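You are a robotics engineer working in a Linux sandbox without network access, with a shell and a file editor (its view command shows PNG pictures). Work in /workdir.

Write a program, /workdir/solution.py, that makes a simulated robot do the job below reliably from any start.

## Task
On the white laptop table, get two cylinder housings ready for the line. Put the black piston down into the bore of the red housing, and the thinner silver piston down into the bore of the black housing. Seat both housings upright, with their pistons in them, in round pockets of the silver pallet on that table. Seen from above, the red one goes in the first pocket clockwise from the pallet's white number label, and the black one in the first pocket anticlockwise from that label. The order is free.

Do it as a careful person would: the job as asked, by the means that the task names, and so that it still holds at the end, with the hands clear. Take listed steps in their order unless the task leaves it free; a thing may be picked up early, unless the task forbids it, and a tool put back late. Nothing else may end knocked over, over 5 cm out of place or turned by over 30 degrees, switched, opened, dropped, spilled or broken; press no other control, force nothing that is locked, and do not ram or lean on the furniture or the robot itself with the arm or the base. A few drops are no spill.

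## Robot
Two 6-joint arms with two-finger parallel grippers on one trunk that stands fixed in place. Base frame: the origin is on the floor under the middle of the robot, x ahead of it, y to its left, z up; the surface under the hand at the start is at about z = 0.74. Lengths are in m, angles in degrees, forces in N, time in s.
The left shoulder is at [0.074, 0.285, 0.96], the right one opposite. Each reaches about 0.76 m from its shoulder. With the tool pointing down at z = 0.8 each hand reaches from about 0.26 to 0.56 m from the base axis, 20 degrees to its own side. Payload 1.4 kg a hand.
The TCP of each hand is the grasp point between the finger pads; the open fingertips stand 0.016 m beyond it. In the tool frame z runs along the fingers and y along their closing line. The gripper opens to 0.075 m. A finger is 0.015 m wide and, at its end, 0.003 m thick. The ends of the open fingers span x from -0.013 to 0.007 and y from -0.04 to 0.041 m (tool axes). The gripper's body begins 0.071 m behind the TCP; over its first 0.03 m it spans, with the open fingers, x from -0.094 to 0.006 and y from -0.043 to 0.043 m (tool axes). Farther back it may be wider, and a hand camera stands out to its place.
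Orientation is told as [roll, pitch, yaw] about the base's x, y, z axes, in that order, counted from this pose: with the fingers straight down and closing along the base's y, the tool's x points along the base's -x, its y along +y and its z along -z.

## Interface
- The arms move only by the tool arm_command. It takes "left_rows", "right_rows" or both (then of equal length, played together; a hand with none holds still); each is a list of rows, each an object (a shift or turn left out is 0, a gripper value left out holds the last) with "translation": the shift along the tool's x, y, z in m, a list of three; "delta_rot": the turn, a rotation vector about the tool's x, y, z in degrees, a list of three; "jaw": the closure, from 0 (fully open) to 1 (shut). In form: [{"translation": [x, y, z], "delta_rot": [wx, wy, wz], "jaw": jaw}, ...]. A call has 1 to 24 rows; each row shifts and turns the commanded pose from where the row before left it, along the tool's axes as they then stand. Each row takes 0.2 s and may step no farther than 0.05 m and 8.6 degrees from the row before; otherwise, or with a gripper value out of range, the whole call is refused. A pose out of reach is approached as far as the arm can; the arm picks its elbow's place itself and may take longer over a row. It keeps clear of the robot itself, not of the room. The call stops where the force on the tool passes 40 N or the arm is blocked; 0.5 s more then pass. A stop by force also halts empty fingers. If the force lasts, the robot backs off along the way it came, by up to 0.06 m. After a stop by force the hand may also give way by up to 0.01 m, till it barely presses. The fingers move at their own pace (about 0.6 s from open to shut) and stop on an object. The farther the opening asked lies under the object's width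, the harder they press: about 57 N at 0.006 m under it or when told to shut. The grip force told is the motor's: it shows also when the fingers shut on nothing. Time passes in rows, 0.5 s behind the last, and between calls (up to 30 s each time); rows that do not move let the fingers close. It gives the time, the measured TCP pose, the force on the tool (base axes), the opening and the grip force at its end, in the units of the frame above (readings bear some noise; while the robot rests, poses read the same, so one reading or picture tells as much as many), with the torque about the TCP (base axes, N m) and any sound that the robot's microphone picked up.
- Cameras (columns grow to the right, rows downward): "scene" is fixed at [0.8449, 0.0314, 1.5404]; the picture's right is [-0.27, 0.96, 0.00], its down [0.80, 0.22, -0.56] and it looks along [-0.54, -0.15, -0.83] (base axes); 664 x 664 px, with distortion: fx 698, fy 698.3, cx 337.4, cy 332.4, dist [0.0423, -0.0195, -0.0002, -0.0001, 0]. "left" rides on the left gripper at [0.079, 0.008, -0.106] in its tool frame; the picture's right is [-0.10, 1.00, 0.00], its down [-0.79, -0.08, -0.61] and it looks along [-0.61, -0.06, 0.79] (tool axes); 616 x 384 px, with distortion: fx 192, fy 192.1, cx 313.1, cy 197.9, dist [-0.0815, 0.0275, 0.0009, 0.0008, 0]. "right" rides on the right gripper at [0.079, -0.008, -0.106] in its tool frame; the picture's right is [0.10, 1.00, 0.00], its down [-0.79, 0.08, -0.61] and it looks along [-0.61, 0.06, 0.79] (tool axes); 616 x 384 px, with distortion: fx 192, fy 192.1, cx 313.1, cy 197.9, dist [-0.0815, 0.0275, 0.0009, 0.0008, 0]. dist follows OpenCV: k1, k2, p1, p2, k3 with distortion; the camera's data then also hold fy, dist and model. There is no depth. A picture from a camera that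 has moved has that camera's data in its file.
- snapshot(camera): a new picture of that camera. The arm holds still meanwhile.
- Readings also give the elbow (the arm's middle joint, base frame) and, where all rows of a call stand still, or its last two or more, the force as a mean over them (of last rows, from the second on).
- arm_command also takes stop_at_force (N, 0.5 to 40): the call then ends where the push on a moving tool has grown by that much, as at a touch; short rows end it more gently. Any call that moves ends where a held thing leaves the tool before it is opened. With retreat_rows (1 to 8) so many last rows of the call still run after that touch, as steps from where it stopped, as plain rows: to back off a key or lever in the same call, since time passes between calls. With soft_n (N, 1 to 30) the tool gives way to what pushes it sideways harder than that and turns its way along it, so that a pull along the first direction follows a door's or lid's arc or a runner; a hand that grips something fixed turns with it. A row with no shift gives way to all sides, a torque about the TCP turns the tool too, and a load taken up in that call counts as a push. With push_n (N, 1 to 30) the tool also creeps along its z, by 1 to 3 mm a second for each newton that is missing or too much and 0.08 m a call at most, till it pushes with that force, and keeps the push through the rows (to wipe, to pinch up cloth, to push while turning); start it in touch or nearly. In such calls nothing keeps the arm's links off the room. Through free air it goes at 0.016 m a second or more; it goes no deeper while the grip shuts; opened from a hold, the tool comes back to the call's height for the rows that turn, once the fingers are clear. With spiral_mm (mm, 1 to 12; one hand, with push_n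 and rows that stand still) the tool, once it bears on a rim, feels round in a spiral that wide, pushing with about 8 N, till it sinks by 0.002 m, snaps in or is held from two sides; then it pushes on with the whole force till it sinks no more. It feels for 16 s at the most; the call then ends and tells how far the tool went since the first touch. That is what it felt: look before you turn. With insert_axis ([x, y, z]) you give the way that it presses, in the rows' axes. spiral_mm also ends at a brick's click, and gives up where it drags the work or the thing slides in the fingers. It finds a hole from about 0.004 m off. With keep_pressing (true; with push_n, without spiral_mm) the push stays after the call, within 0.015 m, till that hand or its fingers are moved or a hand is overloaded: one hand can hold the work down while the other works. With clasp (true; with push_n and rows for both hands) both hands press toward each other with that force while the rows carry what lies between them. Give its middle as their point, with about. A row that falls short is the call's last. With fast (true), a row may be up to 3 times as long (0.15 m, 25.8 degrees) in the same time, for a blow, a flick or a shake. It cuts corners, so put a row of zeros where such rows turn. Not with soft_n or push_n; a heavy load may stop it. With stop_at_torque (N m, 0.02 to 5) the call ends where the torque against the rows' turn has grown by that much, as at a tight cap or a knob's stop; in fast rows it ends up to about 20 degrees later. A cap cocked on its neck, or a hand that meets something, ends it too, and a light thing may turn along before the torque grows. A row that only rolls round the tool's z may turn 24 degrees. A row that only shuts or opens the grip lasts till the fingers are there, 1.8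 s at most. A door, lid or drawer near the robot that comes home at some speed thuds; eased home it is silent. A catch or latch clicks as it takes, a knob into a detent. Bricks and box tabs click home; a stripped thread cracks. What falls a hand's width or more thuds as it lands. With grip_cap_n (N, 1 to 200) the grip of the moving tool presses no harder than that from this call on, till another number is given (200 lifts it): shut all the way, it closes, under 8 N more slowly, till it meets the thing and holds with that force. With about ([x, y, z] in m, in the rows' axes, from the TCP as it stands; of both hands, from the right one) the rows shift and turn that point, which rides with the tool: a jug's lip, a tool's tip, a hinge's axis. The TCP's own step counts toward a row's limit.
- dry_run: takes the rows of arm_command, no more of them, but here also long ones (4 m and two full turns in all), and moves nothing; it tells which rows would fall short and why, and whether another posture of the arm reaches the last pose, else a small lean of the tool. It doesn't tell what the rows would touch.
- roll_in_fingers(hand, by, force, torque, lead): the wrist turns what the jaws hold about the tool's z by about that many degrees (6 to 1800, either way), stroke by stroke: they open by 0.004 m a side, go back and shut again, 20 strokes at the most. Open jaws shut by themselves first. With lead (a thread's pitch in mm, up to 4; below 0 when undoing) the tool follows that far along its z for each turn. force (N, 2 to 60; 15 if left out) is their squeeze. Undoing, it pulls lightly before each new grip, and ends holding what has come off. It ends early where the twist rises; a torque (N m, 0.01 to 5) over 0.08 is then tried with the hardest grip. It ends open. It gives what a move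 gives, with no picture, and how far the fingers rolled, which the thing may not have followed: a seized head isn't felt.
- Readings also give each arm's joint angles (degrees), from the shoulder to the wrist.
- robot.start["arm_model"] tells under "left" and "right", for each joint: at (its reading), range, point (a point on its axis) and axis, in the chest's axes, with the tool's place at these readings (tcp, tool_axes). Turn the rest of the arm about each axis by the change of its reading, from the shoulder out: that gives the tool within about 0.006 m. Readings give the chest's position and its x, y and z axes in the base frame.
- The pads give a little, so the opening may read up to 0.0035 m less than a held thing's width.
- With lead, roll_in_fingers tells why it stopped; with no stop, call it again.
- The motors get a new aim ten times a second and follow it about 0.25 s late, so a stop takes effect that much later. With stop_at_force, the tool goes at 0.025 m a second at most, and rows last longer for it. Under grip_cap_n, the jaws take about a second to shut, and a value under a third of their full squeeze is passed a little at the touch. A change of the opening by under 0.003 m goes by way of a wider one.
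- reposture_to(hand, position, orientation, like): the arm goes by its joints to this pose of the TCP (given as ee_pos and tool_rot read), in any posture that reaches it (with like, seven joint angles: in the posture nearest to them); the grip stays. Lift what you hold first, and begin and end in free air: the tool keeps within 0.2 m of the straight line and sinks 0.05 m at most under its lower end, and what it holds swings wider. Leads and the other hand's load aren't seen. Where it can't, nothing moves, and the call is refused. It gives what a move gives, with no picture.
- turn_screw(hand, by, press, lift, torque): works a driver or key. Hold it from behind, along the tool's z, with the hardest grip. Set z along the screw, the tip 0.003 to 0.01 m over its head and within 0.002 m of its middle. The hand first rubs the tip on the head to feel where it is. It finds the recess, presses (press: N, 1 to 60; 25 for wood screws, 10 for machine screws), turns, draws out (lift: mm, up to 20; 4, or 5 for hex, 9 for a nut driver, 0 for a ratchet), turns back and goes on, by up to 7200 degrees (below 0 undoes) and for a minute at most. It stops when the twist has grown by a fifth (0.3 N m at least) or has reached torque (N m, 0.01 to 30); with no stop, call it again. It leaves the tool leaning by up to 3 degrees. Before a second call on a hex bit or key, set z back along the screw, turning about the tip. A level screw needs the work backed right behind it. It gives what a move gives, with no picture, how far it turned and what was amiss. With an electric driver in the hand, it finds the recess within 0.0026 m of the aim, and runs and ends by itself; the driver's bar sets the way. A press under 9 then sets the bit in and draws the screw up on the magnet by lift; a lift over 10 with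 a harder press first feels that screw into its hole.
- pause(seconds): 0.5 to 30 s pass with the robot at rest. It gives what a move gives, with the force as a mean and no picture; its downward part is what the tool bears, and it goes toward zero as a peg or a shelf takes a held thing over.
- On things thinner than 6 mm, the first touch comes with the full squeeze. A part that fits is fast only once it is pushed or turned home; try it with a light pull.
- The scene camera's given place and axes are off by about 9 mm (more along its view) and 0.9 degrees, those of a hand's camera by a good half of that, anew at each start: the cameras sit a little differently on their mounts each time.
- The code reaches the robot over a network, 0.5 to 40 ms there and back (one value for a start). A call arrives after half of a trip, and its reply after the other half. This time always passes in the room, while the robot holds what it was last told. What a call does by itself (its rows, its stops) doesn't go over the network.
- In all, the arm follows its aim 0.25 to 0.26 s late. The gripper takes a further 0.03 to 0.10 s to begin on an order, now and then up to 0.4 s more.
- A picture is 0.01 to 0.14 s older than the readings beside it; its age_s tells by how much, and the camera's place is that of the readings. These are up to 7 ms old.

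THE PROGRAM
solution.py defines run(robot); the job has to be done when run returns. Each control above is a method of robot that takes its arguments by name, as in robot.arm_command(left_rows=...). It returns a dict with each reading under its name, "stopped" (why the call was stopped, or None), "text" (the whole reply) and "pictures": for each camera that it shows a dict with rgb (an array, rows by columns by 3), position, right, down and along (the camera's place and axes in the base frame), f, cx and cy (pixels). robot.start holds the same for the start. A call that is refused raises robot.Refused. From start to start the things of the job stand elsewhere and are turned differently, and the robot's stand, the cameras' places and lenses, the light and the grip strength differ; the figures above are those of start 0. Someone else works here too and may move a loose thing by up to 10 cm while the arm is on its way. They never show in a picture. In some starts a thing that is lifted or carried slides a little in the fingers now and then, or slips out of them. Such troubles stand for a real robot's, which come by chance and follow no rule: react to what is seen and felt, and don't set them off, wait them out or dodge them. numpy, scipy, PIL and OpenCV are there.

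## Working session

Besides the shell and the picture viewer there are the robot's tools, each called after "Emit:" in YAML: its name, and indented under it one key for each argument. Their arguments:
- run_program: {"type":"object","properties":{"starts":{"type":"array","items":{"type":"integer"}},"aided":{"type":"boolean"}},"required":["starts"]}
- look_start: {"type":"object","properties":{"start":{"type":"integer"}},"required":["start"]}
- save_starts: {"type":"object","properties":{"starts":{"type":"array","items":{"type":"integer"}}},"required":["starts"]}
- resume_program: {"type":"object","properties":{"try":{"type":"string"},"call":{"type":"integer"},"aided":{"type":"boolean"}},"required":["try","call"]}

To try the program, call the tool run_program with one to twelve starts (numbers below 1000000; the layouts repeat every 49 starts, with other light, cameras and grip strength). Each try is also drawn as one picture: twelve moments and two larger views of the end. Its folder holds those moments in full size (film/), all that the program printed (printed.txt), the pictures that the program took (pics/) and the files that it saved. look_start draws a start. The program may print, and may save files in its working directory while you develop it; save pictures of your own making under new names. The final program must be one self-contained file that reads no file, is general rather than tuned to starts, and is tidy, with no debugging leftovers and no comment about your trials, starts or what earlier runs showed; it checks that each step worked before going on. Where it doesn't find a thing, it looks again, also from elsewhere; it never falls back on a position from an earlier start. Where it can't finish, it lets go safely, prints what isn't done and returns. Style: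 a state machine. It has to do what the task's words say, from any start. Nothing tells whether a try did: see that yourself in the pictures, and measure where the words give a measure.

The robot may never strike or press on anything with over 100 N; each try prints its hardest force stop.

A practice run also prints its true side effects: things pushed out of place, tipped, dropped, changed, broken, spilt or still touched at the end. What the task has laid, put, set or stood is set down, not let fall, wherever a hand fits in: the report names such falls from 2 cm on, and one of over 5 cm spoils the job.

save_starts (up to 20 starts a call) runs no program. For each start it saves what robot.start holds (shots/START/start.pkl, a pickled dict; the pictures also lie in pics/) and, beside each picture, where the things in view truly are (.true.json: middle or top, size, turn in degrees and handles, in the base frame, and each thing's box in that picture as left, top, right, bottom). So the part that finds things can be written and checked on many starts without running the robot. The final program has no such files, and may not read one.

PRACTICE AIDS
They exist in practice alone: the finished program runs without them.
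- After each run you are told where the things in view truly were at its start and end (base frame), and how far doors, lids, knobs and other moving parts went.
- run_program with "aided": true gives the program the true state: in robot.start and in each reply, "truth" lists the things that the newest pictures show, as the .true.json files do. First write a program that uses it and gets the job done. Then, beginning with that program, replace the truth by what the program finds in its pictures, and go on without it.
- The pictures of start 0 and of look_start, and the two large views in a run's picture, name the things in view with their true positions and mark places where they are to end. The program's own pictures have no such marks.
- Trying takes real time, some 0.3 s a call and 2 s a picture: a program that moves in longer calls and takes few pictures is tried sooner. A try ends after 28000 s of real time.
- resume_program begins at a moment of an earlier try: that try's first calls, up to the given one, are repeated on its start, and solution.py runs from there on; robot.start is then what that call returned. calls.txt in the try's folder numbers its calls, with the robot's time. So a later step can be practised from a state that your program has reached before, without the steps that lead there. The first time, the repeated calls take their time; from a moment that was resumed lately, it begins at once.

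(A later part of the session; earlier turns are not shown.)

```bash
cd /workdir/dev/src; cat 40_arm.py 50_find.py
```

```text
# ---------------------------------------------------------------- one arm

FULL_OPEN = 0.075
GRIP_FORCE = 30
ROW_SHIFT, ROW_TURN, ROWS_A_CALL = 0.04, 8 * DEG, 24
STICTION = np.array([0.22, 0.7, 0.6, 0.4, 0.3, 0.25]) * DEG     # how far a joint trails its aim
OFFSET_DRIFT, DRIFT_SPAN = 1 * DEG, 50 * DEG                    # how much the offsets change, over how far a move
SWING, WRIST_YAW, ROLL = 0, 4, 5


class Interrupted(Exception):
    """A move ended early: the arm met something, fell short or lost what it held."""


class Arm:
    """Moves one arm and keeps an estimate of how its true pose differs from the readings.

    `offsets` holds what is to be added to the six joint readings and to the x and y of the shoulder, `doubt` their
    covariance. They change with the posture, so away from the last picture they fall back to their usual values.
    """

    def __init__(self, robot, side):
        self.robot, self.side = robot, side
        self.shoulder = np.array([*robot.start["arm_model"][side]["point"][0][:2], SHOULDER_Z])
        self.take(robot.start)
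        self.aim, self.droop = self.read.copy(), np.zeros(6)
        self.mount = inverse(tool_pose(self.shoulder, self.read)) @ camera_pose(robot.start["pictures"][side])
        self.offsets = np.zeros(8)
        self.doubt = np.diag([3 * DEG] * 6 + [0.015] * 2) ** 2
        self.usual_offsets, self.usual_doubt = self.offsets, self.doubt
        self.calibrated = False
        self.last_seen_at = self.read
        self.stopped_at = []

    def take(self, reply):
        roll, pitch, yaw = np.radians(reply[self.side + "_tool_rot"])
        rotation = turn(yaw * Z) @ turn(pitch * Y) @ turn(roll * X) @ TOOL_DOWN
        self.read = solve_joints(self.shoulder, frame(reply[self.side + "_ee_pos"], rotation), stretch=True)
        self.width = reply[self.side + "_width"]

    @property
    def base(self):
        return self.shoulder + [*self.offsets[6:], 0]

    @property
    def joints(self):
        return self.read + self.offsets[:6]

    @property
    def tool(self):
        return tool_pose(self.base, self.joints)

    def posture(self, tool):
        """Joint angles for a pose of the tool, or for the nearest that the stretched arm reaches."""
        joints = solve_joints(self.base, tool, stretch=True)
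        return np.clip(joints - self.offsets[:6], JOINT_LOW, JOINT_HIGH) + self.offsets[:6]

    def play(self, rows, **options):
        try:
            reply = self.robot.arm_command(**{self.side + "_rows": rows}, **options)
        except self.robot.Refused as refusal:
            raise Interrupted(str(refusal)) from refusal
        self.take(reply)
        if reply["stopped"] or "out of reach" in reply["text"]:
            self.aim = self.read + self.droop
            self.stopped_at.append(self.joints)
            raise Interrupted(reply["stopped"] or "out of reach")

    def command(self, aims):
        """Play joint aims, one a row."""
        for first in range(0, len(aims), ROWS_A_CALL):
            batch = aims[first:first + ROWS_A_CALL]
            poses = [tool_pose(self.shoulder, aim) for aim in [self.aim, *batch]]
            steps = [inverse(before) @ after for before, after in zip(poses, poses[1:])]
            self.play([{"translation": step[:3, 3].tolist(), "delta_rot": (turn_of(step[:3, :3]) / DEG).tolist()} for step in steps])
            self.aim = batch[-1]

    def rows_to(self, start, end, pace):
        """Joint aims on the straight line between two postures, in steps that a row may take."""
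        for count in itertools.count(1):
            aims = np.linspace(start, end, count + 1)
            origins, axes = link_frames(self.shoulder, aims)[-1]
            cosines = (np.sum(axes[1:] * axes[:-1], (1, 2)) - 1) / 2
            if length(np.diff(origins, axis=0)).max() <= pace * ROW_SHIFT and cosines.min() >= np.cos(pace * ROW_TURN):
                return list(aims[1:])

    def travel(self, postures, pace, frozen=(), in_air=True):
        """Go through true postures, aiming past each by what the joints' friction holds back.

        In free air, what is missing at the end tells how far the joints droop there.
        """
        aims, start = [self.aim], self.joints
        for before, posture in zip([start, *postures], postures):
            aim = posture - self.offsets[:6] + self.droop + STICTION * np.tanh((posture - before) / (0.15 * DEG))
            aim[list(frozen)] = (self.read + self.droop)[list(frozen)]
            aims += self.rows_to(aims[-1], aim, pace)
        self.command(aims[1:])
        if in_air:
            moved = np.abs(postures[-1] - start) > 0.5 * DEG
            self.droop = (self.droop + 0.6 * moved * (postures[-1] - self.joints)).clip(-3 * DEG, 3 * DEG)

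    def move(self, tool, pace=0.3, in_air=True):
        """Take the tool to a pose nearby on a straight line."""
        start = self.tool
        twist = twist_between(start, tool)
        shares = np.linspace(0, 1, int(length(twist[:3]) / 0.015) + 2)[1:]
        self.travel([self.posture(twisted(start, share * twist)) for share in shares], pace, in_air=in_air)

    def home_in(self, tool, tolerance):
        """Move to a pose nearby, and once or twice again if the tool comes to rest off it."""
        for _ in range(3):
            if length(tool[:3, 3] - self.tool[:3, 3]) > tolerance:
                self.move(tool, 0.25)

    def rise(self, height):
        self.move(shifted(self.tool, height * Z), in_air=False)

    def nudge(self, point, goal, direction):
        """Bring a point of the tool frame level with a goal along one direction, by shaking a single joint."""
        at_rest = self.read + self.droop
        for _ in range(4):
            place = carry(self.tool, point)
            error = (goal - place) @ direction
            if abs(error) < 0.4 * MM:
                break
            joint = WRIST_YAW if abs(error) < 4 * MM else SWING
            step = error / (jacobian(self.base, self.joints, place)[:3, joint] @ direction)
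            at_rest[joint] = self.read[joint] + self.droop[joint] + step
            swings = np.sign(step) * STICTION[joint] * np.array([3, -2.6, 2.3, -1.9, 1.6, -1.2, 0])
            self.command(list(at_rest + np.outer(swings, np.eye(6)[joint])))

    def set_opening(self, opening):
        """Ease the joints' strain, so that nothing jerks, then move the fingers and wait for them."""
        self.command(self.rows_to(self.aim, self.read + self.droop, 0.5))
        row = {"jaw": float(np.clip(1 - opening / FULL_OPEN, 0, 1))}
        for _ in range(5):
            before = self.width
            self.play([row], grip_cap_n=GRIP_FORCE)
            if abs(self.width - opening) < 1.5 * MM or abs(self.width - before) < 0.4 * MM:
                break

    def keep_calibration(self):
        self.usual_offsets, self.usual_doubt = self.offsets, self.doubt + np.diag([OFFSET_DRIFT] * 6 + [0, 0]) ** 2
        self.calibrated = True

    def look(self):
        picture = self.robot.snapshot(camera=self.side)["pictures"][self.side]
        moved = length((self.read - self.last_seen_at) * [1, 1, 1, 1, 1, 0.5]) + 2 * DEG
        if self.calibrated:
            kept = np.exp(-0.5 * (moved / DRIFT_SPAN) ** 2)
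            self.offsets = kept * self.offsets + (1 - kept) * self.usual_offsets
            self.doubt = kept ** 2 * self.doubt + (1 - kept ** 2) * self.usual_doubt
        else:
            self.doubt = self.doubt + np.diag([OFFSET_DRIFT * moved / DRIFT_SPAN] * 6 + [0, 0]) ** 2
        self.last_seen_at = self.read
        view = View(picture, self.tool @ self.mount)
        Fingers(self.width).hide(view, self.tool)
        return view

    def correct(self, view, fit, truth, known, noise):
        """Improve the offsets by a fit whose true pose is known in some components of its twist.

        The view is moved with the arm, and the fit's pose is returned as it then stands.
        """
        seen = inverse(view.pose) @ fit.pose
        slopes = np.c_[jacobian(self.base, self.joints, fit.pose[:3, 3]), np.eye(6, 2)][known]
        spread = slopes @ self.doubt @ slopes.T + (fit.covariance + np.diag(noise) ** 2)[np.ix_(known, known)]
        gain = self.doubt @ slopes.T @ np.linalg.inv(spread)
        self.offsets = self.offsets + gain @ twist_between(fit.pose, truth)[known]
        self.doubt = self.doubt - gain @ slopes @ self.doubt
        view.pose = self.tool @ self.mount
        return view.pose @ seen

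    def find_mount(self, view):
        """Place the camera on the hand from where it sees the open fingers; whether they were clear."""
        fingers, bare = Fingers(self.width), copy.copy(view)
        bare.pose, bare.hidden = self.mount, 0 * view.hidden
        shifts = grid(span(0.016, MM), span(0.016, MM), span(0.012, 3 * MM)) @ self.mount[:3, :3].T
        guess, _ = best_shift(bare, fingers, frame(), shifts)
        fit = fit_outline(bare, fingers, guess, [0.01] * 3 + [0.3 * DEG] * 3, reach=3)
        if fit.support < 0.55:
            return False
        self.mount = inverse(fit.pose) @ self.mount
        view.pose, view.hidden = self.tool @ self.mount, bare.hidden
        fingers.hide(view, self.tool)
        return True
# ---------------------------------------------------------------- finding things

def level_picture(view, image, centre, half, step, z):
    """The picture as it would look from straight above for things at height z, and what of it shows."""
    offsets = span(half, step)
    places = np.stack(np.broadcast_arrays(centre[0] + offsets, centre[1] + offsets[:, None], z), -1)
    pixels = view.project(places)
    return sample(image, pixels), view.shows(pixels, 1), places


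def match_pattern(level, places, pattern, yaw_step):
    """The level pose at which a square pattern, turned about its middle, best matches a level picture."""
    middle, matches = len(pattern) // 2, []
    for yaw in np.arange(0, 360, yaw_step):
        turning = cv2.getRotationMatrix2D((middle, middle), -float(yaw), 1)
        scores = cv2.matchTemplate(level, cv2.warpAffine(pattern, turning, pattern.shape[:2]), cv2.TM_CCORR)
        _, score, _, (column, row) = cv2.minMaxLoc(scores)
        matches.append((score, yaw, row + middle, column + middle))
    _, yaw, row, column = max(matches)
    return frame(places[row, column], turn(yaw * DEG * Z))


def fine_detail(image):
    return np.clip(image - cv2.medianBlur(cv2.medianBlur(image, 5), 5), -0.12, 0.12)


def pallet_pattern(step):
    x, y = np.meshgrid(*[span(0.09, step / 3)] * 2)
    pocket = np.hypot(np.abs(x) - Pallet.pocket[0], np.abs(y) - Pallet.pocket[1]) - 21 * MM
    shade = -0.35 * np.exp(np.minimum(pocket, 0) / (3 * MM)) * (pocket < 0)
    shade -= 0.4 * (np.hypot(np.abs(x) - 11 * MM, np.abs(y) - 72.5 * MM) < 4 * MM) + 0.8 * (np.hypot(x, y) < 3 * MM)
    across, along = np.abs(x - 48.7 * MM), np.abs(y - 2 * MM)
    shade += 0.35 * ((across < 7.7 * MM) & (along < 25 * MM)) - 0.8 * ((across < 3 * MM) & (along < 21 * MM))
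    shade = cv2.blur(shade.astype(np.float32), (3, 3))[::3, ::3]
    return cv2.GaussianBlur(fine_detail(np.ascontiguousarray(shade)), (0, 0), 0.7)


def search_pallet(view, centre, half, z=Pallet.top_z):
    """Fit of the pallet's pockets, screws and label where they match best within `half` of a place."""
    step = 2 * MM
    grey = cv2.GaussianBlur(view.rgb @ GREY, (0, 0), 0.6)
    level, shown, places = level_picture(view, grey, centre, half + 0.09, step, z)
    guess = match_pattern(fine_detail(np.log(level + 15)) * shown, places, pallet_pattern(step), 4)
    pose = fit_outline(view, Pallet, guess, [0.02] * 3 + [0.1] * 3, reach=6).pose
    pose = max((pose, pose @ frame(rotation=turn(np.pi * Z))), key=lambda pose: lettering(view, pose))
    return fit_outline(view, Pallet, pose, [0.01] * 3 + [0.05] * 3, reach=2.5)


def lettering(view, pose):
    """How much the brightness changes along the line on which this pose of the pallet has its label."""
    pixels = view.project(carry(pose, grid(48.7 * MM + span(2 * MM, MM), 2 * MM + span(20 * MM, MM), [0])))
    grey = sample(view.rgb @ GREY, pixels)[view.shows(pixels)]
    return np.std(np.log(grey + 15)) if len(grey) > 20 else 0.1


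def search_cell(view):
    """Fit of the laptop, the paper and the table's edges, starting from the green lead and the dark laptop."""
    step, half = 5 * MM, 0.4
    level, shown, places = level_picture(view, np.log(view.rgb + 10), 0.35 * X, 0.45 + half, step, TABLE_Z + 8 * MM)
    green = cv2.GaussianBlur((level @ np.float32([-0.5, 1, -0.5]) - 0.15).clip(0, 0.3), (0, 0), 1)
    detail = np.tanh(3 * (level @ GREY - cv2.GaussianBlur(level @ GREY, (0, 0), 4)))
    middle = int(round(half / step))
    lead, laptop = np.zeros((2, 2 * middle + 1, 2 * middle + 1), np.float32)
    drawn = [np.round((points - Cell.work_middle[:2]) / step + middle).astype(np.int32) for points in (Cell.lead, Cell.laptop)]
    cv2.polylines(lead, drawn[:1], False, 30.0, 2)
    cv2.fillConvexPoly(laptop, drawn[1], -1.0)
    pattern = np.dstack([lead, laptop - cv2.GaussianBlur(laptop, (0, 0), 4)])
    guess = match_pattern(np.dstack([green, detail]) * shown[..., None], places, pattern, 2)
    guesses = [levelled(guess @ frame(-Cell.work_middle @ turn(-yaw * Z), turn(yaw * Z)), TABLE_Z) for yaw in span(3 * DEG, DEG)]
    shifts = grid(span(0.024, 2 * MM), span(0.024, 2 * MM), span(0.012, 0.012))
    starts = [best_shift(view, Cell, guess, shifts)[0] for guess in guesses]
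    fits = [fit_outline(view, Cell, start, [0.008] * 3 + [0.7 * DEG] * 3, reach=reach) for start in starts for reach in (3, 7)]
    return max(fits, key=lambda fit: fit.support)


def striking_places(view, part, centre, half, floor):
    """Places where something of the part's colour and size stands out from its surroundings, best first."""
    step, around = 2 * MM, part.radius + 16 * MM
    image = cv2.GaussianBlur(view.rgb, (0, 0), 0.6)
    level, shown, places = level_picture(view, image, centre, half + around, step, floor + 10 * MM)
    background = cv2.medianBlur(level.astype(np.uint8), 2 * int(around / step) + 5)
    change = np.log((level + 15) / (background + np.float32(15))) * shown[..., None]
    red, green, dark = change[..., 0] - change[..., 1], change[..., 1] - change[..., 2], -change.max(-1)
    if part.shiny:
        other = np.uint8((red > 0.2) | (green > 0.15) | (dark > 1.0) | ~shown)
        other = cv2.dilate(cv2.morphologyEx(other, cv2.MORPH_OPEN, np.ones((2, 2), np.uint8)), np.ones((5, 5), np.uint8))
        signal = 5 * np.abs(change @ GREY).clip(0, 0.2) * (1 - other)
    else:
        signal = (red if part.colour == "red" else dark).clip(0, 1)
    score = cv2.GaussianBlur(signal, (0, 0), 0.5 * part.radius / step)
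    peaks = (score == cv2.dilate(score, np.ones((9, 9), np.uint8))) & (score > 0.1) & shown
    return places[peaks][np.argsort(-score[peaks])]


def painted(view, part, pose):
    """The pixels in and around a part's outline, and the shade that the part would give each."""
    faces = [(shade, view.project(carry(pose, corners)).clip(-20, view.size + 20))
             for shade, corners in part.faces(carry(inverse(pose), view.eye))]
    corners, margin = np.vstack([corners for _, corners in faces]), np.clip(3 * MM * view.scale(pose[:3, 3]), 2.5, 12)
    low = np.floor(corners.min(0) - margin - 1)
    columns, rows = np.ceil(corners.max(0) + margin + 1 - low).astype(int).tolist()
    canvas = np.zeros((4 * rows, 4 * columns, 2), np.float32)
    for shade, corners in faces:
        cv2.fillConvexPoly(canvas, cv2.convexHull(np.int32(4 * (corners - low) + 2)), (shade, 1))
    shades, covered = cv2.split(cv2.GaussianBlur(cv2.resize(canvas, (columns, rows), interpolation=cv2.INTER_AREA), (0, 0), 0.7))
    pixels = low + np.dstack(np.meshgrid(np.arange(columns), np.arange(rows)))
    used = (cv2.distanceTransform(np.uint8(covered < 0.5), cv2.DIST_L2, 3) <= margin) & view.shows(pixels, 1)
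    return pixels[used], shades[used]


def likeness(view, part, pose):
    """How well the picture's brightness and redness agree with those of the part at this pose, up to 1."""
    pixels, shades = painted(view, part, pose)
    if len(pixels) < 20:
        return 0.0
    seen = np.log(sample(view.rgb, pixels) + 10) @ np.c_[GREY, X - Y]
    expected = np.outer(shades, (1, -1.1) if part.colour == "red" else (1, 0))
    trend = np.c_[np.ones(len(pixels)), (pixels - pixels.mean(0)) * part.shiny]
    seen, expected = (values - trend @ np.linalg.lstsq(trend, values, rcond=None)[0] for values in (seen, expected))
    return 2 * np.sum(seen * expected) / max(np.sum(seen ** 2 + expected ** 2), 1e-9)


def fit_part(view, part, guesses, half, tilt=2 * DEG, rise=4 * MM):
    """The best fit of a part within `half` of any of these poses."""
    starts = []
    for guess in guesses:
        steps = span(half, max(half / 16, 1 / view.scale(guess[:3, 3])))
        starts.append(best_shift(view, part, guess, grid(steps, steps, [0])))
    by_edges = [pose for pose, _ in sorted(starts, key=lambda start: -start[1])]
    by_shades = sorted(by_edges[6:], key=lambda pose: -likeness(view, part, pose))
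    spread = [5 * MM, 5 * MM, rise, tilt, tilt, tilt]
    fits = [fit_outline(view, part, pose, spread, reach=2.5) for pose in by_edges[:6] + by_shades[:3]]
    for fit in fits:
        fit.merit = min(1, fit.seen / 0.6) * (likeness(view, part, fit.pose) + fit.support) / part.clarity
    return max(fits, key=lambda fit: fit.merit)


def fit_resting(view, part, places, half, floor):
    """The part near any of these places: upright, unless it fits clearly better lying or leaning."""
    axes = part.resting_axes()
    upright = fit_part(view, part, [part.resting(place, axes[0], floor) for place in places], half)
    places = [part.middle(upright.pose), *places[:3]]
    poses = [part.resting(place, axis, floor) for place in places for axis in axes[1:]]
    other = fit_part(view, part, poses, min(half, 12 * MM), 8 * DEG)
    other.merit -= 0.15 if part.shiny else 0.06
    return max(upright, other, key=lambda fit: fit.merit)


def right_way_up(view, part, pose, presumed_axis):
    """A housing's pose or the same turned end for end: as the end that shows tells, else as presumed."""
    ends = (pose, pose @ frame(part.height * Z, turn(np.pi * X)))
    facing, averted = sorted(ends, key=lambda end: angle_between(end[:3, 2], view.eye - part.middle(end)))
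    face = np.vstack([ring(size * MM, part.height, 2 * size, 0)[:, :3] for size in range(2, 17, 2)])
    pixels = view.project(carry(facing, face))
    slant = angle_between(facing[:3, 2], view.eye - carry(facing, part.height * Z))
    if view.shows(pixels).mean() < 0.7 or slant > 68 * DEG:
        return max(ends, key=lambda end: end[:3, 2] @ presumed_axis)
    relief = np.std(np.log(sample(view.smoothed(tuple(part.channel)), pixels)[view.shows(pixels)] + 10))
    return facing if relief > 0.13 else averted


def search_part(view, part, centre, half, floor, possible):
    """The best fit of a part on a floor within `half` of a place, among places that `possible` allows, or None."""
    places = list(itertools.islice(filter(possible, striking_places(view, part, centre, half, floor)), 40))
    return fit_resting(view, part, places, 16 * MM, floor) if places else None
```

```bash
cd /workdir/dev/src; cat 55_world.py 60_plan.py
```

```text
# ---------------------------------------------------------------- what stands where

@dataclass
class Solid:
    """A box, or a cylinder about its z axis: the pose of its middle and its half sizes."""
    pose: np.ndarray
    half: np.ndarray
    is_round: bool = False

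    def distance(self, points):
        local = np.abs((points - self.pose[:3, 3]) @ self.pose[:3, :3])
        beyond = [local[..., axis] - self.half[axis] for axis in range(3)]
        if self.is_round:
            beyond[:2] = [np.hypot(local[..., 0], local[..., 1]) - self.half[0]]
        return np.sqrt(sum(gap.clip(0) ** 2 for gap in beyond)) + np.maximum.reduce(beyond).clip(None, 0)

    def blocks(self, starts, ends):
        """Whether the straight ways between these points pass through it; a cylinder counts as a box."""
        start, step = (starts - self.pose[:3, 3]) @ self.pose[:3, :3], (ends - starts) @ self.pose[:3, :3] + 1e-12
        near, far = np.sort([(-self.half - start) / step, (self.half - start) / step], 0)
        return np.maximum(near.max(-1), 0) < np.minimum(far.min(-1), 1)


def box(pose, low, high):
    """A box by two opposite corners, in mm in a frame."""
    low, high = np.array(low) * MM, np.array(high) * MM
    return Solid(pose @ frame((low + high) / 2), (high - low) / 2)


TABLE = box(frame(TABLE_Z * Z), (-900, -1200, -200), (1500, 1200, 0))
HOUSING_TOP_Z = Pallet.top_z - Pallet.pocket_depth + RED_HOUSING.height
FLOORS = (TABLE_Z, Pallet.top_z, HOUSING_TOP_Z, TABLE_Z + Cell.laptop_height)


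class World:
    """The poses of the cell, the pallet and the parts, as far as they are known."""
    pocket_sides = {RED_HOUSING: -1, BLACK_HOUSING: 1}      # clockwise and anticlockwise from the label
    housing_for = {BLACK_PISTON: RED_HOUSING, SILVER_PISTON: BLACK_HOUSING}

    def __init__(self):
        self.cell = self.pallet = None
        self.parts = {}
        self.placed = set()
        self.failed_grips = defaultdict(list)       # of each part, the tool's axes
        self.false_finds = defaultdict(list)        # of each part, places where it proved not to be

    def seat(self, part):
        """The pose in which a part is to end."""
        if part.kind == "housing":
            return self.pallet @ frame([*Pallet.pocket * [1, self.pocket_sides[part]], -Pallet.pocket_depth])
        housing = self.housing_for[part]
        return (self.parts[housing] if housing in self.placed else self.seat(housing)) @ frame(BORE_FLOOR * Z)

    def over_pallet(self, place):
        return self.pallet is not None and np.all(np.abs(carry(inverse(self.pallet), place)[:2]) < Pallet.half_size)

    def on_pallet(self):
        return {part: pose for part, pose in self.parts.items() if self.over_pallet(part.middle(pose))}

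    def move_pallet(self, pose):
        """Take a new pose of the pallet; what stands on it goes with it."""
        pose = levelled(pose, Pallet.top_z)
        for part, before in self.on_pallet().items():
            self.parts[part] = pose @ inverse(self.pallet) @ before
        self.pallet = pose

    def floor_at(self, place):
        """Height of what a part would stand on at a place; None off the table."""
        if self.over_pallet(place):
            seated = self.placed.intersection(self.pocket_sides)
            taken = any(length((self.seat(housing)[:3, 3] - place)[:2]) < housing.radius for housing in seated)
            return HOUSING_TOP_Z if taken else Pallet.top_z
        spot = tuple(map(float, carry(inverse(self.cell), place)[:2]))
        for area, height in ((Cell.laptop, Cell.laptop_height), (Cell.table, 0)):
            if cv2.pointPolygonTest(np.float32(area), spot, False) > 0:
                return TABLE_Z + height
        return None

    def furniture(self):
        """The laptop with its lid, plug and lead, the next station, and the robot's own beam, trunk and shoulders."""
        solids = [box(self.cell, (-370, -12, 0), (0, 250, 24)),
                  box(self.cell @ Laptop.lid, (-370, -4, -4), (0, 250, 7)),
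                  box(self.cell, (0, 152, 0), (36, 168, 30)),
                  box(self.cell, (445, -500, -200), (1200, 290, 85)),
                  box(self.cell, (520, -500, 0), (1200, 290, 250)),
                  box(frame(), (-60, -425, 825), (190, 425, 895)),
                  box(frame(), (-60, -60, 825), (60, 60, 1400)),
                  *(Solid(frame([0.06, y, 0.985]), np.array([0.07, 0.07, 0.095]), True) for y in (-0.3, 0.3))]
        for start, end in zip(Cell.lead, Cell.lead[1:]):
            stretch = self.cell @ frame([*start, 0], turn(bearing(end - start) * Z))
            solids.append(box(stretch, (0, -4, 0), (length(end - start) / MM, 4, 15 if start[0] < 0.1 else 10)))
        return solids

    def obstacles(self, without=()):
        """All that stands on or over the table: the furniture, the pallet and the parts."""
        solids = self.furniture()
        if self.pallet is not None:
            solids.append(box(self.pallet, (*-Pallet.half_size / MM, -41), (*Pallet.half_size / MM, 0)))
        for part, pose in self.parts.items():
            if part not in without:
                half = np.array([part.radius, part.radius, 0.5 * part.height])
                solids.append(Solid(pose @ frame(half[2] * Z), half, True))
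        return solids


def screened(solids, eyes, place, size=10 * MM):
    """For each eye, the share of a ball round a place that those solids hide which are not at the place itself."""
    points = place + size * np.r_[np.eye(3), -np.eye(3)]
    others = [solid for solid in solids if solid.distance(place) > 3 * MM]
    return np.any([solid.blocks(points, eyes[..., None, :]) for solid in others], 0).mean(-1)
# ---------------------------------------------------------------- planning
# A hold is the pose of a held part in the tool frame. The pads keep the part's axis in their plane, so a
# hold has one angle, its lean: how far the fingers lean from the vertical when the part is upright.

OPENING = {"housing": 58 * MM, "piston": 24 * MM}
RELEASE = {"housing": 58 * MM, "piston": 12 * MM}                   # wider, fingers in a bore would grip it from inside
FINGERTIP_Z = 16 * MM
FAR, NEAR, AT_PART = range(3)                                       # the stops on the way to a grasp
STAND_OFFS = np.array([60, 28, 0]) * MM

# Spheres (x, y, z, radius in mm) that fill a finger, with y counted outward from its pad, and the hand.
FINGER_SPHERES = np.array(
    [(x, size, z, size) for xs, z, size in (((-1, 5), 14.5, 1.7), ((-7, -1, 4.5), 8, 2.3), ((-16, -6, 4), 0, 2.8),
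                                            ((-25, -11, 3), -11, 4), ((-35, -16, 2), -24, 5.5), ((-49, -24, 0), -39, 8),
                                            ((-84, -62, -32, -2), -57, 11)) for x in xs]) * MM
HAND_SPHERES = np.array(
    [(x, y, -77, 11) for x in (-83, -63, -43, -23, -3) for y in (-33, -11, 11, 33) if abs(y) > 20 or abs(x + 43) > 30]
    + [(x, y, z, 3) for x in (-91, 4) for y in (-40, 40) for z in (-73, -84)]
    + [(-44, 0, z, 31) for z in (-105, -130)] + [(-80, 0, -96, 17)] + [(x, 0, -124, 7) for x in range(0, 75, 15)]) * MM
CAMERA_SPHERE = np.array([0, 0, -18, 19]) * MM

# A part goes into its hole tilted: it lands short of the hole and slides toward its low edge till that edge
# finds the far wall. Each step gives its foot's place ahead of and above the pocket's floor or the bore's mouth,
# and the share of the tilt. From the landing on they aim beyond what the part can reach, so the soft arm presses.
SLIDES = {"housing": np.array([(-7, 14, 1), (-7, 1, 1), (0, -1, 1), (7, -2, 1), (3, -5, 0)]) * [MM, MM, 1],
          "piston": np.array([(-6, 10, 1), (-6, -3, 1), (1, -6, 1), (4, -10, 1), (0.5, -10, 0.35)]) * [MM, MM, 1]}
SLIDE_TILTS = {"housing": {8: 0, -8: 1.5}, "piston": {20: 0, 12: 0.3, 28: 0.3, -14: 1.5}}       # degrees: cost
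SKEWS = {"housing": np.radians([0, 8]), "piston": np.radians([0, 8, 16, 25, 35, 45])}
DETOUR_COST = 6.0
# The ranges of a bent grasp: the tool's azimuth, lean and roll; where the pads meet the part, across and from their
# tips; the slant of the first draw back; and the shift and the turn of the second.
BENT_GRASP = np.r_[np.radians([(-200, 200), (0, 75), (-200, 200)]), np.array([(-7, 3), (3, 6)]) * MM,
                   np.radians([(-80, 80)]), np.array([(-70, 70), (-70, 70), (0, 70)]) * MM, np.radians([(-25, 25)] * 3)]
HARD_GRASP, HOPELESS_GRASP = 6.0, 60.0                              # costs


def skew_cost(skew):
    return (skew / (12 * DEG)) ** 2


def lean_of(axes_in_tool):
    return np.arctan2(-axes_in_tool[..., 0], -axes_in_tool[..., 2])


def hold_with(origin, lean):
    return frame(origin, tool_axes(0, lean, 0).T)


def squared_up(part, hold):
    """The hold as the closed pads make it: centred between them, with the part's axis in their plane."""
    turned = hold_with(np.zeros(3), lean_of(hold[:3, 2]))
    return shifted(turned, carry(hold, part.grip_point) * [1, 0, 1] - carry(turned, part.grip_point))


def finger_height(hold):
    """How far the fingertips stay above the foot of a held part."""
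    return carry(inverse(hold), Fingers.corners)[:, 2].min()


def load_spheres(part, hold):
    """Spheres that fill a held part, in the tool frame."""
    size = 4 * MM
    around = (part.radius - size) * heading(np.arange(8) * 45 * DEG)
    levels = (size,) if part.kind == "piston" else (size, part.height - size)
    points = np.vstack([around + z * Z for z in levels])
    return np.c_[carry(hold, points), np.full(len(points), size)]


@dataclass
class Grasp:
    cost: float
    stops: np.ndarray           # poses of the tool on the way in, counted from the part's grip point

    @property
    def axes(self):
        return self.stops[..., AT_PART, :3, :3]

    def tool(self, part, pose, stop=AT_PART):
        return shifted(self.stops[..., stop, :, :], carry(pose, part.grip_point))


@dataclass
class Slide:
    cost: float
    spin: float                 # bearing of the hand
    plane: float                # bearing of the plane in which the arm bends
    tilt: float

    def tool(self, hold, target, step):
        ahead, up, share = step
        origin = target + np.asarray(np.sign(self.tilt) * ahead)[..., None] * heading(self.plane) + up * Z
        axes = turns(Z, self.plane) @ turns(Y, share * self.tilt) @ turns(Z, self.spin - self.plane)
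        return frame(origin, axes) @ inverse(hold)

    def progress(self, foot, target):
        """How far a part's foot is ahead of and above the target."""
        return np.sign(self.tilt) * (foot - target) @ heading(self.plane), (foot - target)[2]


@dataclass
class SetDown:
    cost: float
    pose: np.ndarray            # of the part as it touches the table


class Planner:
    """Chooses poses and ways for one arm that keep clear of all that the world holds."""

    def __init__(self, arm, world):
        self.arm, self.world = arm, world

    def strain(self, postures, opening, margins, without=(), load=np.zeros((0, 4))):
        """Cost of postures for coming near things and joint limits; infinite where they touch or are out of reach.

        `margins` are the gaps wished for at the fingers with their load, and at the rest of the arm.
        """
        costs = joint_strain(postures - self.arm.offsets[:6])
        for stop in self.arm.stopped_at:
            costs += 4 * np.nan_to_num(np.exp(-0.5 * (length(postures - stop) / (8 * DEG)) ** 2))
        valid = np.isfinite(costs)
        links = link_frames(self.arm.base, postures[valid])
        fingers = [(FINGER_SPHERES + [0, opening / 2, 0, 0]) * [1, side, 1, 1] for side in (-1, 1)]
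        camera = np.r_[carry(self.arm.mount, CAMERA_SPHERE[:3]), CAMERA_SPHERE[3]]
        forearm = [(x, 0, FOREARM[2], 0.04) for x in np.linspace(0, FOREARM[0], 5)]
        wrist = [(0, 0, 0, 0.042)] + [(WRIST_LINK, 0, z, 0.036) for z in (0, 0.03, 0.058)]
        groups = [(links[-1], np.vstack([*fingers, load]), margins[0]), (links[-1], np.vstack([HAND_SPHERES, camera]), margins[1]),
                  (links[2], np.array(forearm), margins[1]), (links[3], np.array(wrist), margins[1])]
        solids = [TABLE, *self.world.obstacles(without)]
        lack = np.zeros((len(solids), valid.sum()))
        for (origins, axes), spheres, wished in groups:
            middle = spheres[:, :3].mean(0)
            size = (length(spheres[:, :3] - middle) + spheres[:, 3]).max()
            for solid, worst in zip(solids, lack):
                near = solid.distance(origins + axes @ middle) < size + wished
                gaps = solid.distance(origins[near, None] + spheres[:, :3] @ axes[near].swapaxes(1, 2)) - spheres[:, 3]
                worst[near] = np.maximum(worst[near], 1 - gaps.min(1) / wished)
        costs[valid] += np.sum(3 * lack ** 2 + 30 * (lack - 0.7).clip(0) + 1000 * (lack - 1).clip(0), 0)
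        return costs

    def close_strain(self, tools, opening, most=25, **options):
        """The strain of tool poses for work close to things, with a preference for a straight wrist."""
        postures = solve_joints(self.arm.base, tools)
        costs = self.strain(postures, opening, (8 * MM, 20 * MM), **options)
        costs += np.nan_to_num(0.5 * postures[..., WRIST_YAW] ** 2 + 0.15 * postures[..., ROLL] ** 2)
        return np.where(costs < most, costs, np.inf)

    def way(self, goal, margin, load=np.zeros((0, 4))):
        """Postures from here to a goal: the straight way in joint angles, raised or drawn in where it must be."""
        arm = self.arm
        line = np.array([arm.joints, *arm.rows_to(arm.joints, goal, 0.55), goal])
        rises = np.array([0, 10, 20, 32, 46, 62, 80, 100, 125, 155, 190, 230]) * MM
        pulls = np.array([0, 20, 45, 80, 125]) * MM
        shifts = rises[:, None, None] * Z - pulls[:, None] * heading(line[:, SWING])[:, None, None]
        tools = shifted(tool_pose(arm.base, line)[:, None, None], shifts)
        postures = solve_joints(arm.base, tools)
        postures[:, 0, 0] = line
        costs = self.strain(postures, arm.width, (margin, margin + 10 * MM), load=load)
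        costs[[0, -1], 0, 0] = 0
        nodes, edges = np.arange(costs.size).reshape(costs.shape), []
        for step in itertools.product((0, 1), (-1, 0, 1), (-1, 0, 1)):
            here, there = (tuple(slice(max(sign * d, 0), n + min(sign * d, 0)) for d, n in zip(step, costs.shape)) for sign in (-1, 1))
            distance = length(tools[there][..., :3, 3] - tools[here][..., :3, 3]) + 0.01
            edges.append(np.stack([distance * (1 + costs[here] + costs[there]), nodes[here], nodes[there]]).reshape(3, -1))
        weights, starts, ends = np.hstack(edges)[:, np.isfinite(np.hstack(edges)[0])]
        graph = sparse.csr_matrix((weights, (starts.astype(int), ends.astype(int))), (costs.size,) * 2)
        before, route = dijkstra(graph, indices=0, return_predecessors=True)[1], [nodes[-1, 0, 0]]
        while route[-1] > 0:
            route.append(before[route[-1]])
        if route[-1] < 0 or costs.flat[route].max() > max(60, 1.2 * costs[1, 0, 0]):
            return None
        return list(postures.reshape(-1, 6)[route[-2::-1]])

    def viewpoint(self, target, distance, lean, roll, side, margin, load):
        """A posture from which the hand's camera sees a place from about this distance, or None.

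        `side` is how far the hand is wished to point aside from the line from the shoulder to the place.
        """
        arm = self.arm
        rolls = [0] if len(load) else span(60 * DEG, 30 * DEG)
        aside, leans, rolled, farther = grid(span(90 * DEG, 15 * DEG), np.arange(-20, 51, 5) * DEG, rolls, [1, 1.2, 1.5, 1.9]).T
        axes = tool_axes(bearing(target - arm.base) + aside, leans, roll + rolled)
        sights = (axes @ unit(np.array([-0.33, 0, 1]))) * distance * farther[:, None]
        postures = solve_joints(arm.base, frame(target - sights - axes @ arm.mount[:3, 3], axes))
        costs = self.strain(postures, arm.width, (margin, margin), load=load)
        costs += (aside - side) ** 2 + 3 * (leans - lean) ** 2 + 3 * rolled ** 2 + 2 * (farther - 1)
        costs += 12 * screened(self.world.obstacles(), target - sights, target)
        return postures[costs.argmin()] if costs.min() < 16 else None

    def slide(self, part, hold):
        """The best way to slide a part that is held so into its place, or None."""
        target = self.entry(part)
        aside, tilts = grid(span(100 * DEG, 10 * DEG), list(SLIDE_TILTS[part.kind])).T
        spins = bearing(target - self.arm.base) + aside
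        planes = np.nan_to_num(solve_joints(self.arm.base, frame(target, turns(Z, spins)) @ inverse(hold), stretch=True)[:, SWING])
        slides, steps = Slide(0, spins, planes, tilts * DEG), SLIDES[part.kind]
        sunk = steps[-1] * [0, part.kind == "piston", 1]
        without = [part, self.world.housing_for.get(part)]
        costs = np.max([self.close_strain(slides.tool(hold, target, step), OPENING[part.kind], without=without)
                        for step in (steps[0] + [0, 0.02, 0], steps[0], steps[0] + [0.015, -0.009, 0], sunk)], 0)
        lean = lean_of(hold[:3, 2]) - tilts * DEG
        costs += [SLIDE_TILTS[part.kind][tilt] for tilt in tilts] + 2 * (lean - 15 * DEG) ** 2 + 0.5 * aside ** 2
        best = costs.argmin()
        return Slide(costs[best], spins[best], planes[best], tilts[best] * DEG) if np.isfinite(costs[best]) else None

    def entry(self, part):
        """The place from which the steps of a part's slide are counted."""
        seat = self.world.seat(part)[:3, 3]
        return seat if part.kind == "housing" else seat + (RED_HOUSING.height - BORE_FLOOR) * Z

    def free_spots(self, part):
        """A few places on the table, well within reach, where a part can be set down and taken again."""
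        spots = carry(self.world.cell, grid(np.arange(0.06, 0.35, 0.02), np.arange(-0.06, 0.39, 0.02), [0.005]))
        gaps = np.min([solid.distance(spots) for solid in self.world.obstacles([part])], 0) - part.radius
        costs = 30 * (0.05 - gaps).clip(0) + 6 * np.abs(length((spots - self.arm.base)[:, :2]) - 0.41)
        chosen = []
        for spot in spots[np.argsort(costs)][np.sort(costs) < 1.5]:
            if all(length(spot - other) > 0.07 for other in chosen):
                chosen.append(spot)
        return chosen[:4]

    def set_down(self, part, hold):
        """The best way to put a held part on the table: so that it comes to stand upright, or else on its side."""
        lying = part.lying_tilt
        options = [(tilt * DEG, (tilt / 20) ** 2) for tilt in range(-30, 31, 10)] + [(-lying, DETOUR_COST), (lying, DETOUR_COST)]
        poses, costs = [], []
        for rank, spot in enumerate(self.free_spots(part)):
            for (tilt, cost), aside in itertools.product(options, span(150 * DEG, 30 * DEG)):
                axes = turn((bearing(spot - self.arm.base) + aside) * Z) @ turn(tilt * Y)
                poses.append(frame(part.resting(spot, axes[:, 2], TABLE_Z)[:3, 3], axes))
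                costs.append(cost + 0.1 * rank + (abs(tilt) == lying) * abs(np.cos(aside)))
        if not poses:
            return None
        tools = np.array(poses) @ inverse(hold)
        costs += np.max([self.close_strain(shifted(tools, up * Z), OPENING[part.kind], without=[part]) for up in (0, 0.04)], 0)
        return SetDown(costs.min(), poses[costs.argmin()]) if np.isfinite(costs.min()) else None

    def grasp_costs(self, part, grasps, most=25):
        """What each of an array of grasps costs at the part, open and closed, and at the stops before it."""
        pose, solids = self.world.parts[part], self.world.obstacles()
        strain = functools.partial(self.close_strain, most=most, without=[part])
        costs = strain(grasps.tool(part, pose), OPENING[part.kind])
        left = np.isfinite(costs)
        costs[left] = np.maximum(costs[left], strain(grasps.tool(part, pose)[left], part.grip_width))
        for stop, blindness in ((NEAR, 1.5), (FAR, 4)):
            left = np.isfinite(costs)
            tools = grasps.tool(part, pose, stop)[left]
            costs[left] += 0.5 * strain(tools, OPENING[part.kind])
            costs[left] += blindness * screened(solids, (tools @ self.arm.mount)[:, :3, 3], part.middle(pose))
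        for failed in self.world.failed_grips[part]:
            costs += 1.5 * np.exp(4 * (np.sum(grasps.axes * failed, (1, 2)) - 3))
        return costs + skew_cost(np.arcsin(grasps.axes[:, :, 1] @ pose[:3, 2]))

    def grasps(self, part, skew):
        """For each lean at which a part can be taken, the best straight grasp whose closing line is so skew to it."""
        pose, found = self.world.parts[part], {}
        aside, leans, skews = grid(span(175 * DEG, 7 * DEG), span(145 * DEG, 5 * DEG), sorted({-skew, skew})).T
        spins = bearing(pose[:3, 3] - self.arm.base) + aside
        axes = upright_to(pose[:3, 2]) @ turns(Z, spins) @ turns(X, skews) @ tool_axes(0, leans, 0)
        downward = axes[:, 2, 2] < -0.45
        axes, leans = axes[downward, None], leans[downward]
        for (bite, shallow), slant in itertools.product(((6 * MM, 0), (3 * MM, 1.5)), (0, 3)):
            away = unit(Z - slant * axes[..., 2] - axes[..., 1] * axes[..., 2:, 1])
            stops = frame(STAND_OFFS[:, None] * away - axes[..., 2] * (FINGERTIP_Z - bite), axes)
            costs = self.grasp_costs(part, Grasp(0, stops)) + shallow + 0.07 * slant
            for index in np.flatnonzero(np.isfinite(costs)):
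                if leans[index] not in found or costs[index] < found[leans[index]].cost:
                    found[leans[index]] = Grasp(costs[index], stops[index])
        return sorted(found.values(), key=lambda grasp: grasp.cost)

    def bent_grasps(self, part, choices):
        """The grasps and bent ways in that rows of choices, within BENT_GRASP, stand for; each with its cost."""
        azimuth, lean, roll, off_middle, bite, slant = choices[:, :6].T
        pose, axes = self.world.parts[part], tool_axes(azimuth, lean, roll)
        at_part = frame(-off_middle[:, None] * axes[..., 0] - (FINGERTIP_Z - bite)[:, None] * axes[..., 2], axes)
        near = shifted(at_part, -STAND_OFFS[NEAR] * (axes @ turns(Y, slant))[..., 2])
        grasps = Grasp(0, np.stack([twisted(near, choices[:, 6:]), near, at_part], 1))
        costs = self.grasp_costs(part, grasps, np.inf)
        costs += 0.5 * (6 * MM - bite) / MM + (off_middle / (4 * MM)) ** 2 + np.sum(choices[:, 9:] ** 2, 1) / 0.3
        left = np.isfinite(costs)
        at_part, near, far = (grasps.tool(part, pose, stop)[left] for stop in (AT_PART, NEAR, FAR))
        strain = functools.partial(self.close_strain, opening=OPENING[part.kind], most=np.inf, without=[part])
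        costs[left] += 0.5 * strain(shifted(at_part, (near - at_part)[:, :3, 3] / 2))
        for tools in (twisted(near, choices[left, 6:] / 3), twisted(near, choices[left, 6:] / 1.5), shifted(far, 0.03 * Z)):
            costs[left] += 0.3 * strain(tools, load=np.array([[0, 0, 22, 10]]) * MM)
        return replace(grasps, cost=costs)

    def bent_grasp(self, part, seed):
        """A grasp for a narrow place, found by scattering tries ever more closely round the best ones so far."""
        random, (low, high) = np.random.default_rng(seed), BENT_GRASP.T
        choices = random.uniform(low, high, (40000, len(low)))
        for spread in np.geomspace(0.15, 0.01, 30):
            grasps = self.bent_grasps(part, choices)
            order = np.argsort(grasps.cost)[:25]
            steps = random.normal(0, spread, (500, len(low))) * (high - low) * (random.random((500, len(low))) < 0.35)
            choices = np.r_[choices[order], (random.choice(choices[order], 500) + steps).clip(low, high)]
        return Grasp(grasps.cost[order[0]], grasps.stops[order[0]])

    def onward(self, part, hold, detour):
        """The better of sliding a held part into its place and setting it down for a new grip, or None."""
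        slide = self.slide(part, hold)
        if slide and slide.cost < detour:
            return slide
        down = self.set_down(part, hold)
        steps = [slide, down and replace(down, cost=down.cost + detour)]
        return min(filter(None, steps), key=lambda step: step.cost, default=None)

    def with_onward(self, part, grasp, detour):
        """The grasp with the cost of the best putting down that it allows added to its own."""
        pose = self.world.parts[part]
        step = self.onward(part, squared_up(part, inverse(grasp.tool(part, pose)) @ pose), detour)
        return replace(grasp, cost=grasp.cost + (step.cost if step else np.inf))

    def grasp(self, part, detour, bent_too):
        """The grasp that is best together with the putting down that it allows; its cost is infinite if none will do."""
        best, by_cost = Grasp(np.inf, None), operator.attrgetter("cost")
        for skew in SKEWS[part.kind]:
            for grasp in self.grasps(part, skew) if skew_cost(skew) + 1 < best.cost else []:
                if grasp.cost < best.cost:
                    best = min(best, self.with_onward(part, grasp, detour), key=by_cost)
        if bent_too and part.kind == "piston" and best.cost > HARD_GRASP + detour:
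            grasp = min((self.bent_grasp(part, seed) for seed in range(2)), key=by_cost)
            if grasp.cost < HOPELESS_GRASP:
                best = min(best, self.with_onward(part, grasp, detour), key=by_cost)
        return best

    def still_suits(self, grasp, part, planned):
        """Whether a grasp that was planned for one pose of a part will do for the pose that it has now."""
        pose = self.world.parts[part]
        if length(pose[:3, 3] - planned[:3, 3]) > 20 * MM or angle_between(pose[:3, 2], planned[:3, 2]) > 6 * DEG:
            return False
        return self.close_strain(grasp.tool(part, pose)[None], OPENING[part.kind], np.inf, without=[part])[0] < grasp.cost + 2
```

```bash
cd /workdir/dev/src; cat 65_watch.py
```

```text
# ---------------------------------------------------------------- keeping track

PALLET_SUPPORT = 0.45
PALLET_NOISE = [0.5 * MM] * 3 + [0.15 * DEG] * 3
PART_NOISE = [1 * MM] * 6
HEIGHT, PLACE, HEIGHT_AND_TILT, WHOLE_POSE = [2], [0, 1, 2], [2, 3, 4], [0, 1, 2, 3, 4, 5]
SURE, LIKELY, POSSIBLE = 0.82, 0.68, 0.55       # merits of a part's fit


def discover(view, world, part, centre, half, least):
    """Look for a part within `half` of a place, on anything that it might rest on; whether it fits with the least merit."""
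    solids = world.obstacles([part])
    taken = [(other.middle(pose), other.radius + 4 * MM) for other, pose in world.parts.items()
             if other not in world.placed | {part}]
    taken += [(place, 15 * MM) for place in world.false_finds[part] if least < SURE]

    def possible(place, floor):
        return (world.floor_at(place) == floor and all(length((place - middle)[:2]) > size for middle, size in taken)
                and screened(solids, view.eye, np.r_[place[:2], floor + part.height], 0) == 0)

    found = None
    for floor in FLOORS:
        fit = search_part(view, part, centre, half, floor, functools.partial(possible, floor=floor))
        if fit and fit.merit > least and possible(part.middle(fit.pose), floor):
            found, least = come_to_rest(part, fit.pose, fit.covariance, floor), fit.merit + 0.05
        if found is not None and least > 0.95:
            break
    if found is not None:
        world.parts[part] = found
    return found is not None


def come_to_rest(part, pose, covariance, floor):
    """A fitted pose brought onto its floor, mostly along the line of sight, where the fit is least sure."""
    pose = shifted(pose, covariance[:3, 2] / (covariance[2, 2] + PART_NOISE[2] ** 2) * (floor - part.lowest(pose)))
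    upright = abs(pose[2, 2]) > np.cos(8 * DEG)
    return part.resting(part.middle(pose), np.sign(pose[2, 2]) * Z if upright else pose[:3, 2], floor)


class Observer:
    """Brings the world and an arm's offsets up to date from that arm's pictures."""

    def __init__(self, arm, world):
        self.arm, self.world = arm, world

    def pallet(self, view, held=()):
        """Whether the pallet shows within a finger's width of where it was."""
        clear = view.without([*self.world.on_pallet().items(), *held])
        guess, _ = best_shift(clear, Pallet, self.world.pallet, grid(span(15 * MM, MM), span(15 * MM, MM), span(5 * MM, 5 * MM)))
        fit = fit_outline(clear, Pallet, guess, [5 * MM] * 3 + [1.5 * DEG] * 3, reach=3)
        if fit.support < PALLET_SUPPORT or fit.evidence < 20:
            return False
        self.world.move_pallet(self.arm.correct(view, fit, levelled(fit.pose, Pallet.top_z), HEIGHT_AND_TILT, PALLET_NOISE))
        return True

    def laptop(self, view):
        """Place the laptop anew, if enough of its corner shows."""
        clear = view.without(self.world.parts.items())
        guess, _ = best_shift(clear, Laptop, self.world.cell, grid(span(18 * MM, 1.5 * MM), span(18 * MM, 1.5 * MM), [0]))
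        fit = fit_outline(clear, Laptop, guess, [5 * MM, 5 * MM, 1.5 * MM, 0.5 * DEG, 0.5 * DEG, DEG])
        if fit.support > 0.55 and fit.evidence > 40:
            self.world.cell = levelled(fit.pose, TABLE_Z)

    def in_front_hidden(self, view, place):
        """A copy of the view without the parts that are nearer than a place."""
        distance = length(place - view.eye) - 3 * MM
        return view.without((part, pose) for part, pose in self.world.parts.items() if length(part.middle(pose) - view.eye) < distance)

    def part(self, view, part, half, anew=False, known=HEIGHT):
        """Whether a loose part shows within `half` of where it was, or None if that place is out of sight.

        `anew` also asks how it lies. In the `known` directions, a difference is put down to the arm.
        """
        world = self.world
        on_pallet = part in world.on_pallet()
        if on_pallet:
            self.pallet(view)
        before, shape = world.parts[part], part.sunk if on_pallet else part
        middle = part.middle(before)
        floor, clear = world.floor_at(middle) or TABLE_Z, self.in_front_hidden(view, middle)
        fit = fit_part(clear, shape, [before], half, 2 * DEG if tilt_of(before) < DEG else 6 * DEG)
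        if anew and not on_pallet:
            fit = max(fit, fit_resting(clear, part, [middle], half, floor), key=lambda fit: fit.merit)
        _, pixels, _ = in_picture(clear, shape.outline(carry(inverse(before), view.eye)), before)
        in_sight = clear.shows(pixels).mean() - screened(world.obstacles(), view.eye, middle, 8 * MM) > 0.6
        if fit.merit < (POSSIBLE if in_sight else SURE):
            return False if in_sight else None
        pose = fit.pose
        if not on_pallet:
            if fit.merit > LIKELY:
                pose = self.arm.correct(view, fit, part.resting(middle, pose[:3, 2], floor), known, PART_NOISE)
            pose = come_to_rest(part, pose, fit.covariance, floor)
        world.parts[part] = right_way_up(view, part, pose, before[:3, 2]) if anew and part.kind == "housing" else pose
        return True

    def neighbours(self, view, part):
        """Place anew the loose parts near a part, which the fingers must miss."""
        world = self.world
        for other, pose in list(world.parts.items()):
            if other != part and other not in world.on_pallet() and length(pose[:3, 3] - world.parts[part][:3, 3]) < 0.12:
                fit = fit_part(view, other, [pose], 16 * MM, 2 * DEG if tilt_of(pose) < DEG else 6 * DEG)
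                if fit.merit > LIKELY:
                    world.parts[other] = come_to_rest(other, fit.pose, fit.covariance, other.lowest(pose))

    def hold(self, view, part, hold):
        """The hold as the picture shows it; the part may have sunk or turned between the pads."""
        tool, shape = self.arm.tool, part.aloft
        gripped = frame(carry(hold, part.grip_point))
        closing = tool[:3, 1]
        across = unit(np.cross(closing, part.middle(tool @ hold) - view.eye))
        shifts = grid(np.arange(11) * MM, span(2 * MM, MM)) @ [closing * closing[2] - Z, across]
        turned = [gripped @ frame(rotation=turn(angle * Y)) @ inverse(gripped) @ hold for angle in span(35 * DEG, 7 * DEG)]
        starts = sorted((best_shift(view, shape, tool @ guess, shifts) for guess in turned), key=lambda start: -start[1])
        axes, spread = np.c_[across, closing, np.cross(across, closing)], np.array([1.5 * MM, 0.5 * MM, 0.6 * MM, 0.5 * DEG, 2 * DEG, 0.5 * DEG])
        kept, *slid = (fit_outline(view, shape, pose, spread, axes, 3) for pose in [tool @ hold] + [pose for pose, _ in starts[:3]])
        best = max(kept, *slid, key=lambda fit: 1.2 * fit.evidence + 3 if fit is kept else fit.evidence)
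        if best.support < 0.3:
            return hold
        seen = inverse(tool) @ best.pose
        return hold_with(seen[:3, 3], lean_of(seen[:3, 2]))

    def housing(self, view, part, held=()):
        """Whether a housing may be in its pocket; where it shows well, it is placed anew."""
        clear, seat = view.without(held), self.world.seat(part)
        fit = fit_outline(clear, part.sunk, seat, [0.8 * MM] * 2 + [0.2 * MM] + [0.3 * DEG] * 3, reach=2.5)
        if fit.support > 0.3:
            self.world.parts[part] = fit.pose
        return fit.support > 0.3 or fit.seen < 0.3 or likeness(clear, part.sunk, seat) > 0.5

    def seating(self, view, part):
        """How much better a housing fits down in its pocket than any other way, from -1 to 1, and the best other pose."""
        seat, shape = self.world.seat(part), part.sunk
        on_rim = [part.resting(seat[:3, 3] - MM * way, unit(Z + 0.115 * way), seat[2, 3]) for way in heading(np.arange(6) * 60 * DEG)]
        spread = [0.4 * MM] * 2 + [0.2 * MM] + [0.3 * DEG] * 3
        down, *rivals = (fit_outline(view, shape, pose, spread, reach=2) for pose in [seat, *on_rim])
        loose = fit_part(view, shape, [shifted(seat, Pallet.pocket_depth * Z), *on_rim], 12 * MM, 4 * DEG)
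        if loose.merit > POSSIBLE and (length(loose.pose[:3, 3] - seat[:3, 3]) > 3.5 * MM or tilt_of(loose.pose) > 4 * DEG):
            rivals.append(loose)
        rival = max(rivals, key=lambda fit: fit.evidence)
        if max(down.support, rival.support) < 0.35:
            return (0.0 if likeness(view, shape, seat) > 0.65 else -0.5), None
        return (down.evidence - rival.evidence) / max(down.evidence, rival.evidence), rival.pose

    def piston_seated(self, view, part):
        """Whether the end of a piston's rod shows in the bore, at the height that it has when it is right down."""
        seat = self.world.seat(part)
        pose, score = best_shift(view, RodEnd(part), seat, grid(span(MM, 0.5 * MM), span(MM, 0.5 * MM), np.arange(-3, 26) * MM))
        return score > 5 and pose[2, 3] - seat[2, 3] < 5 * MM
```

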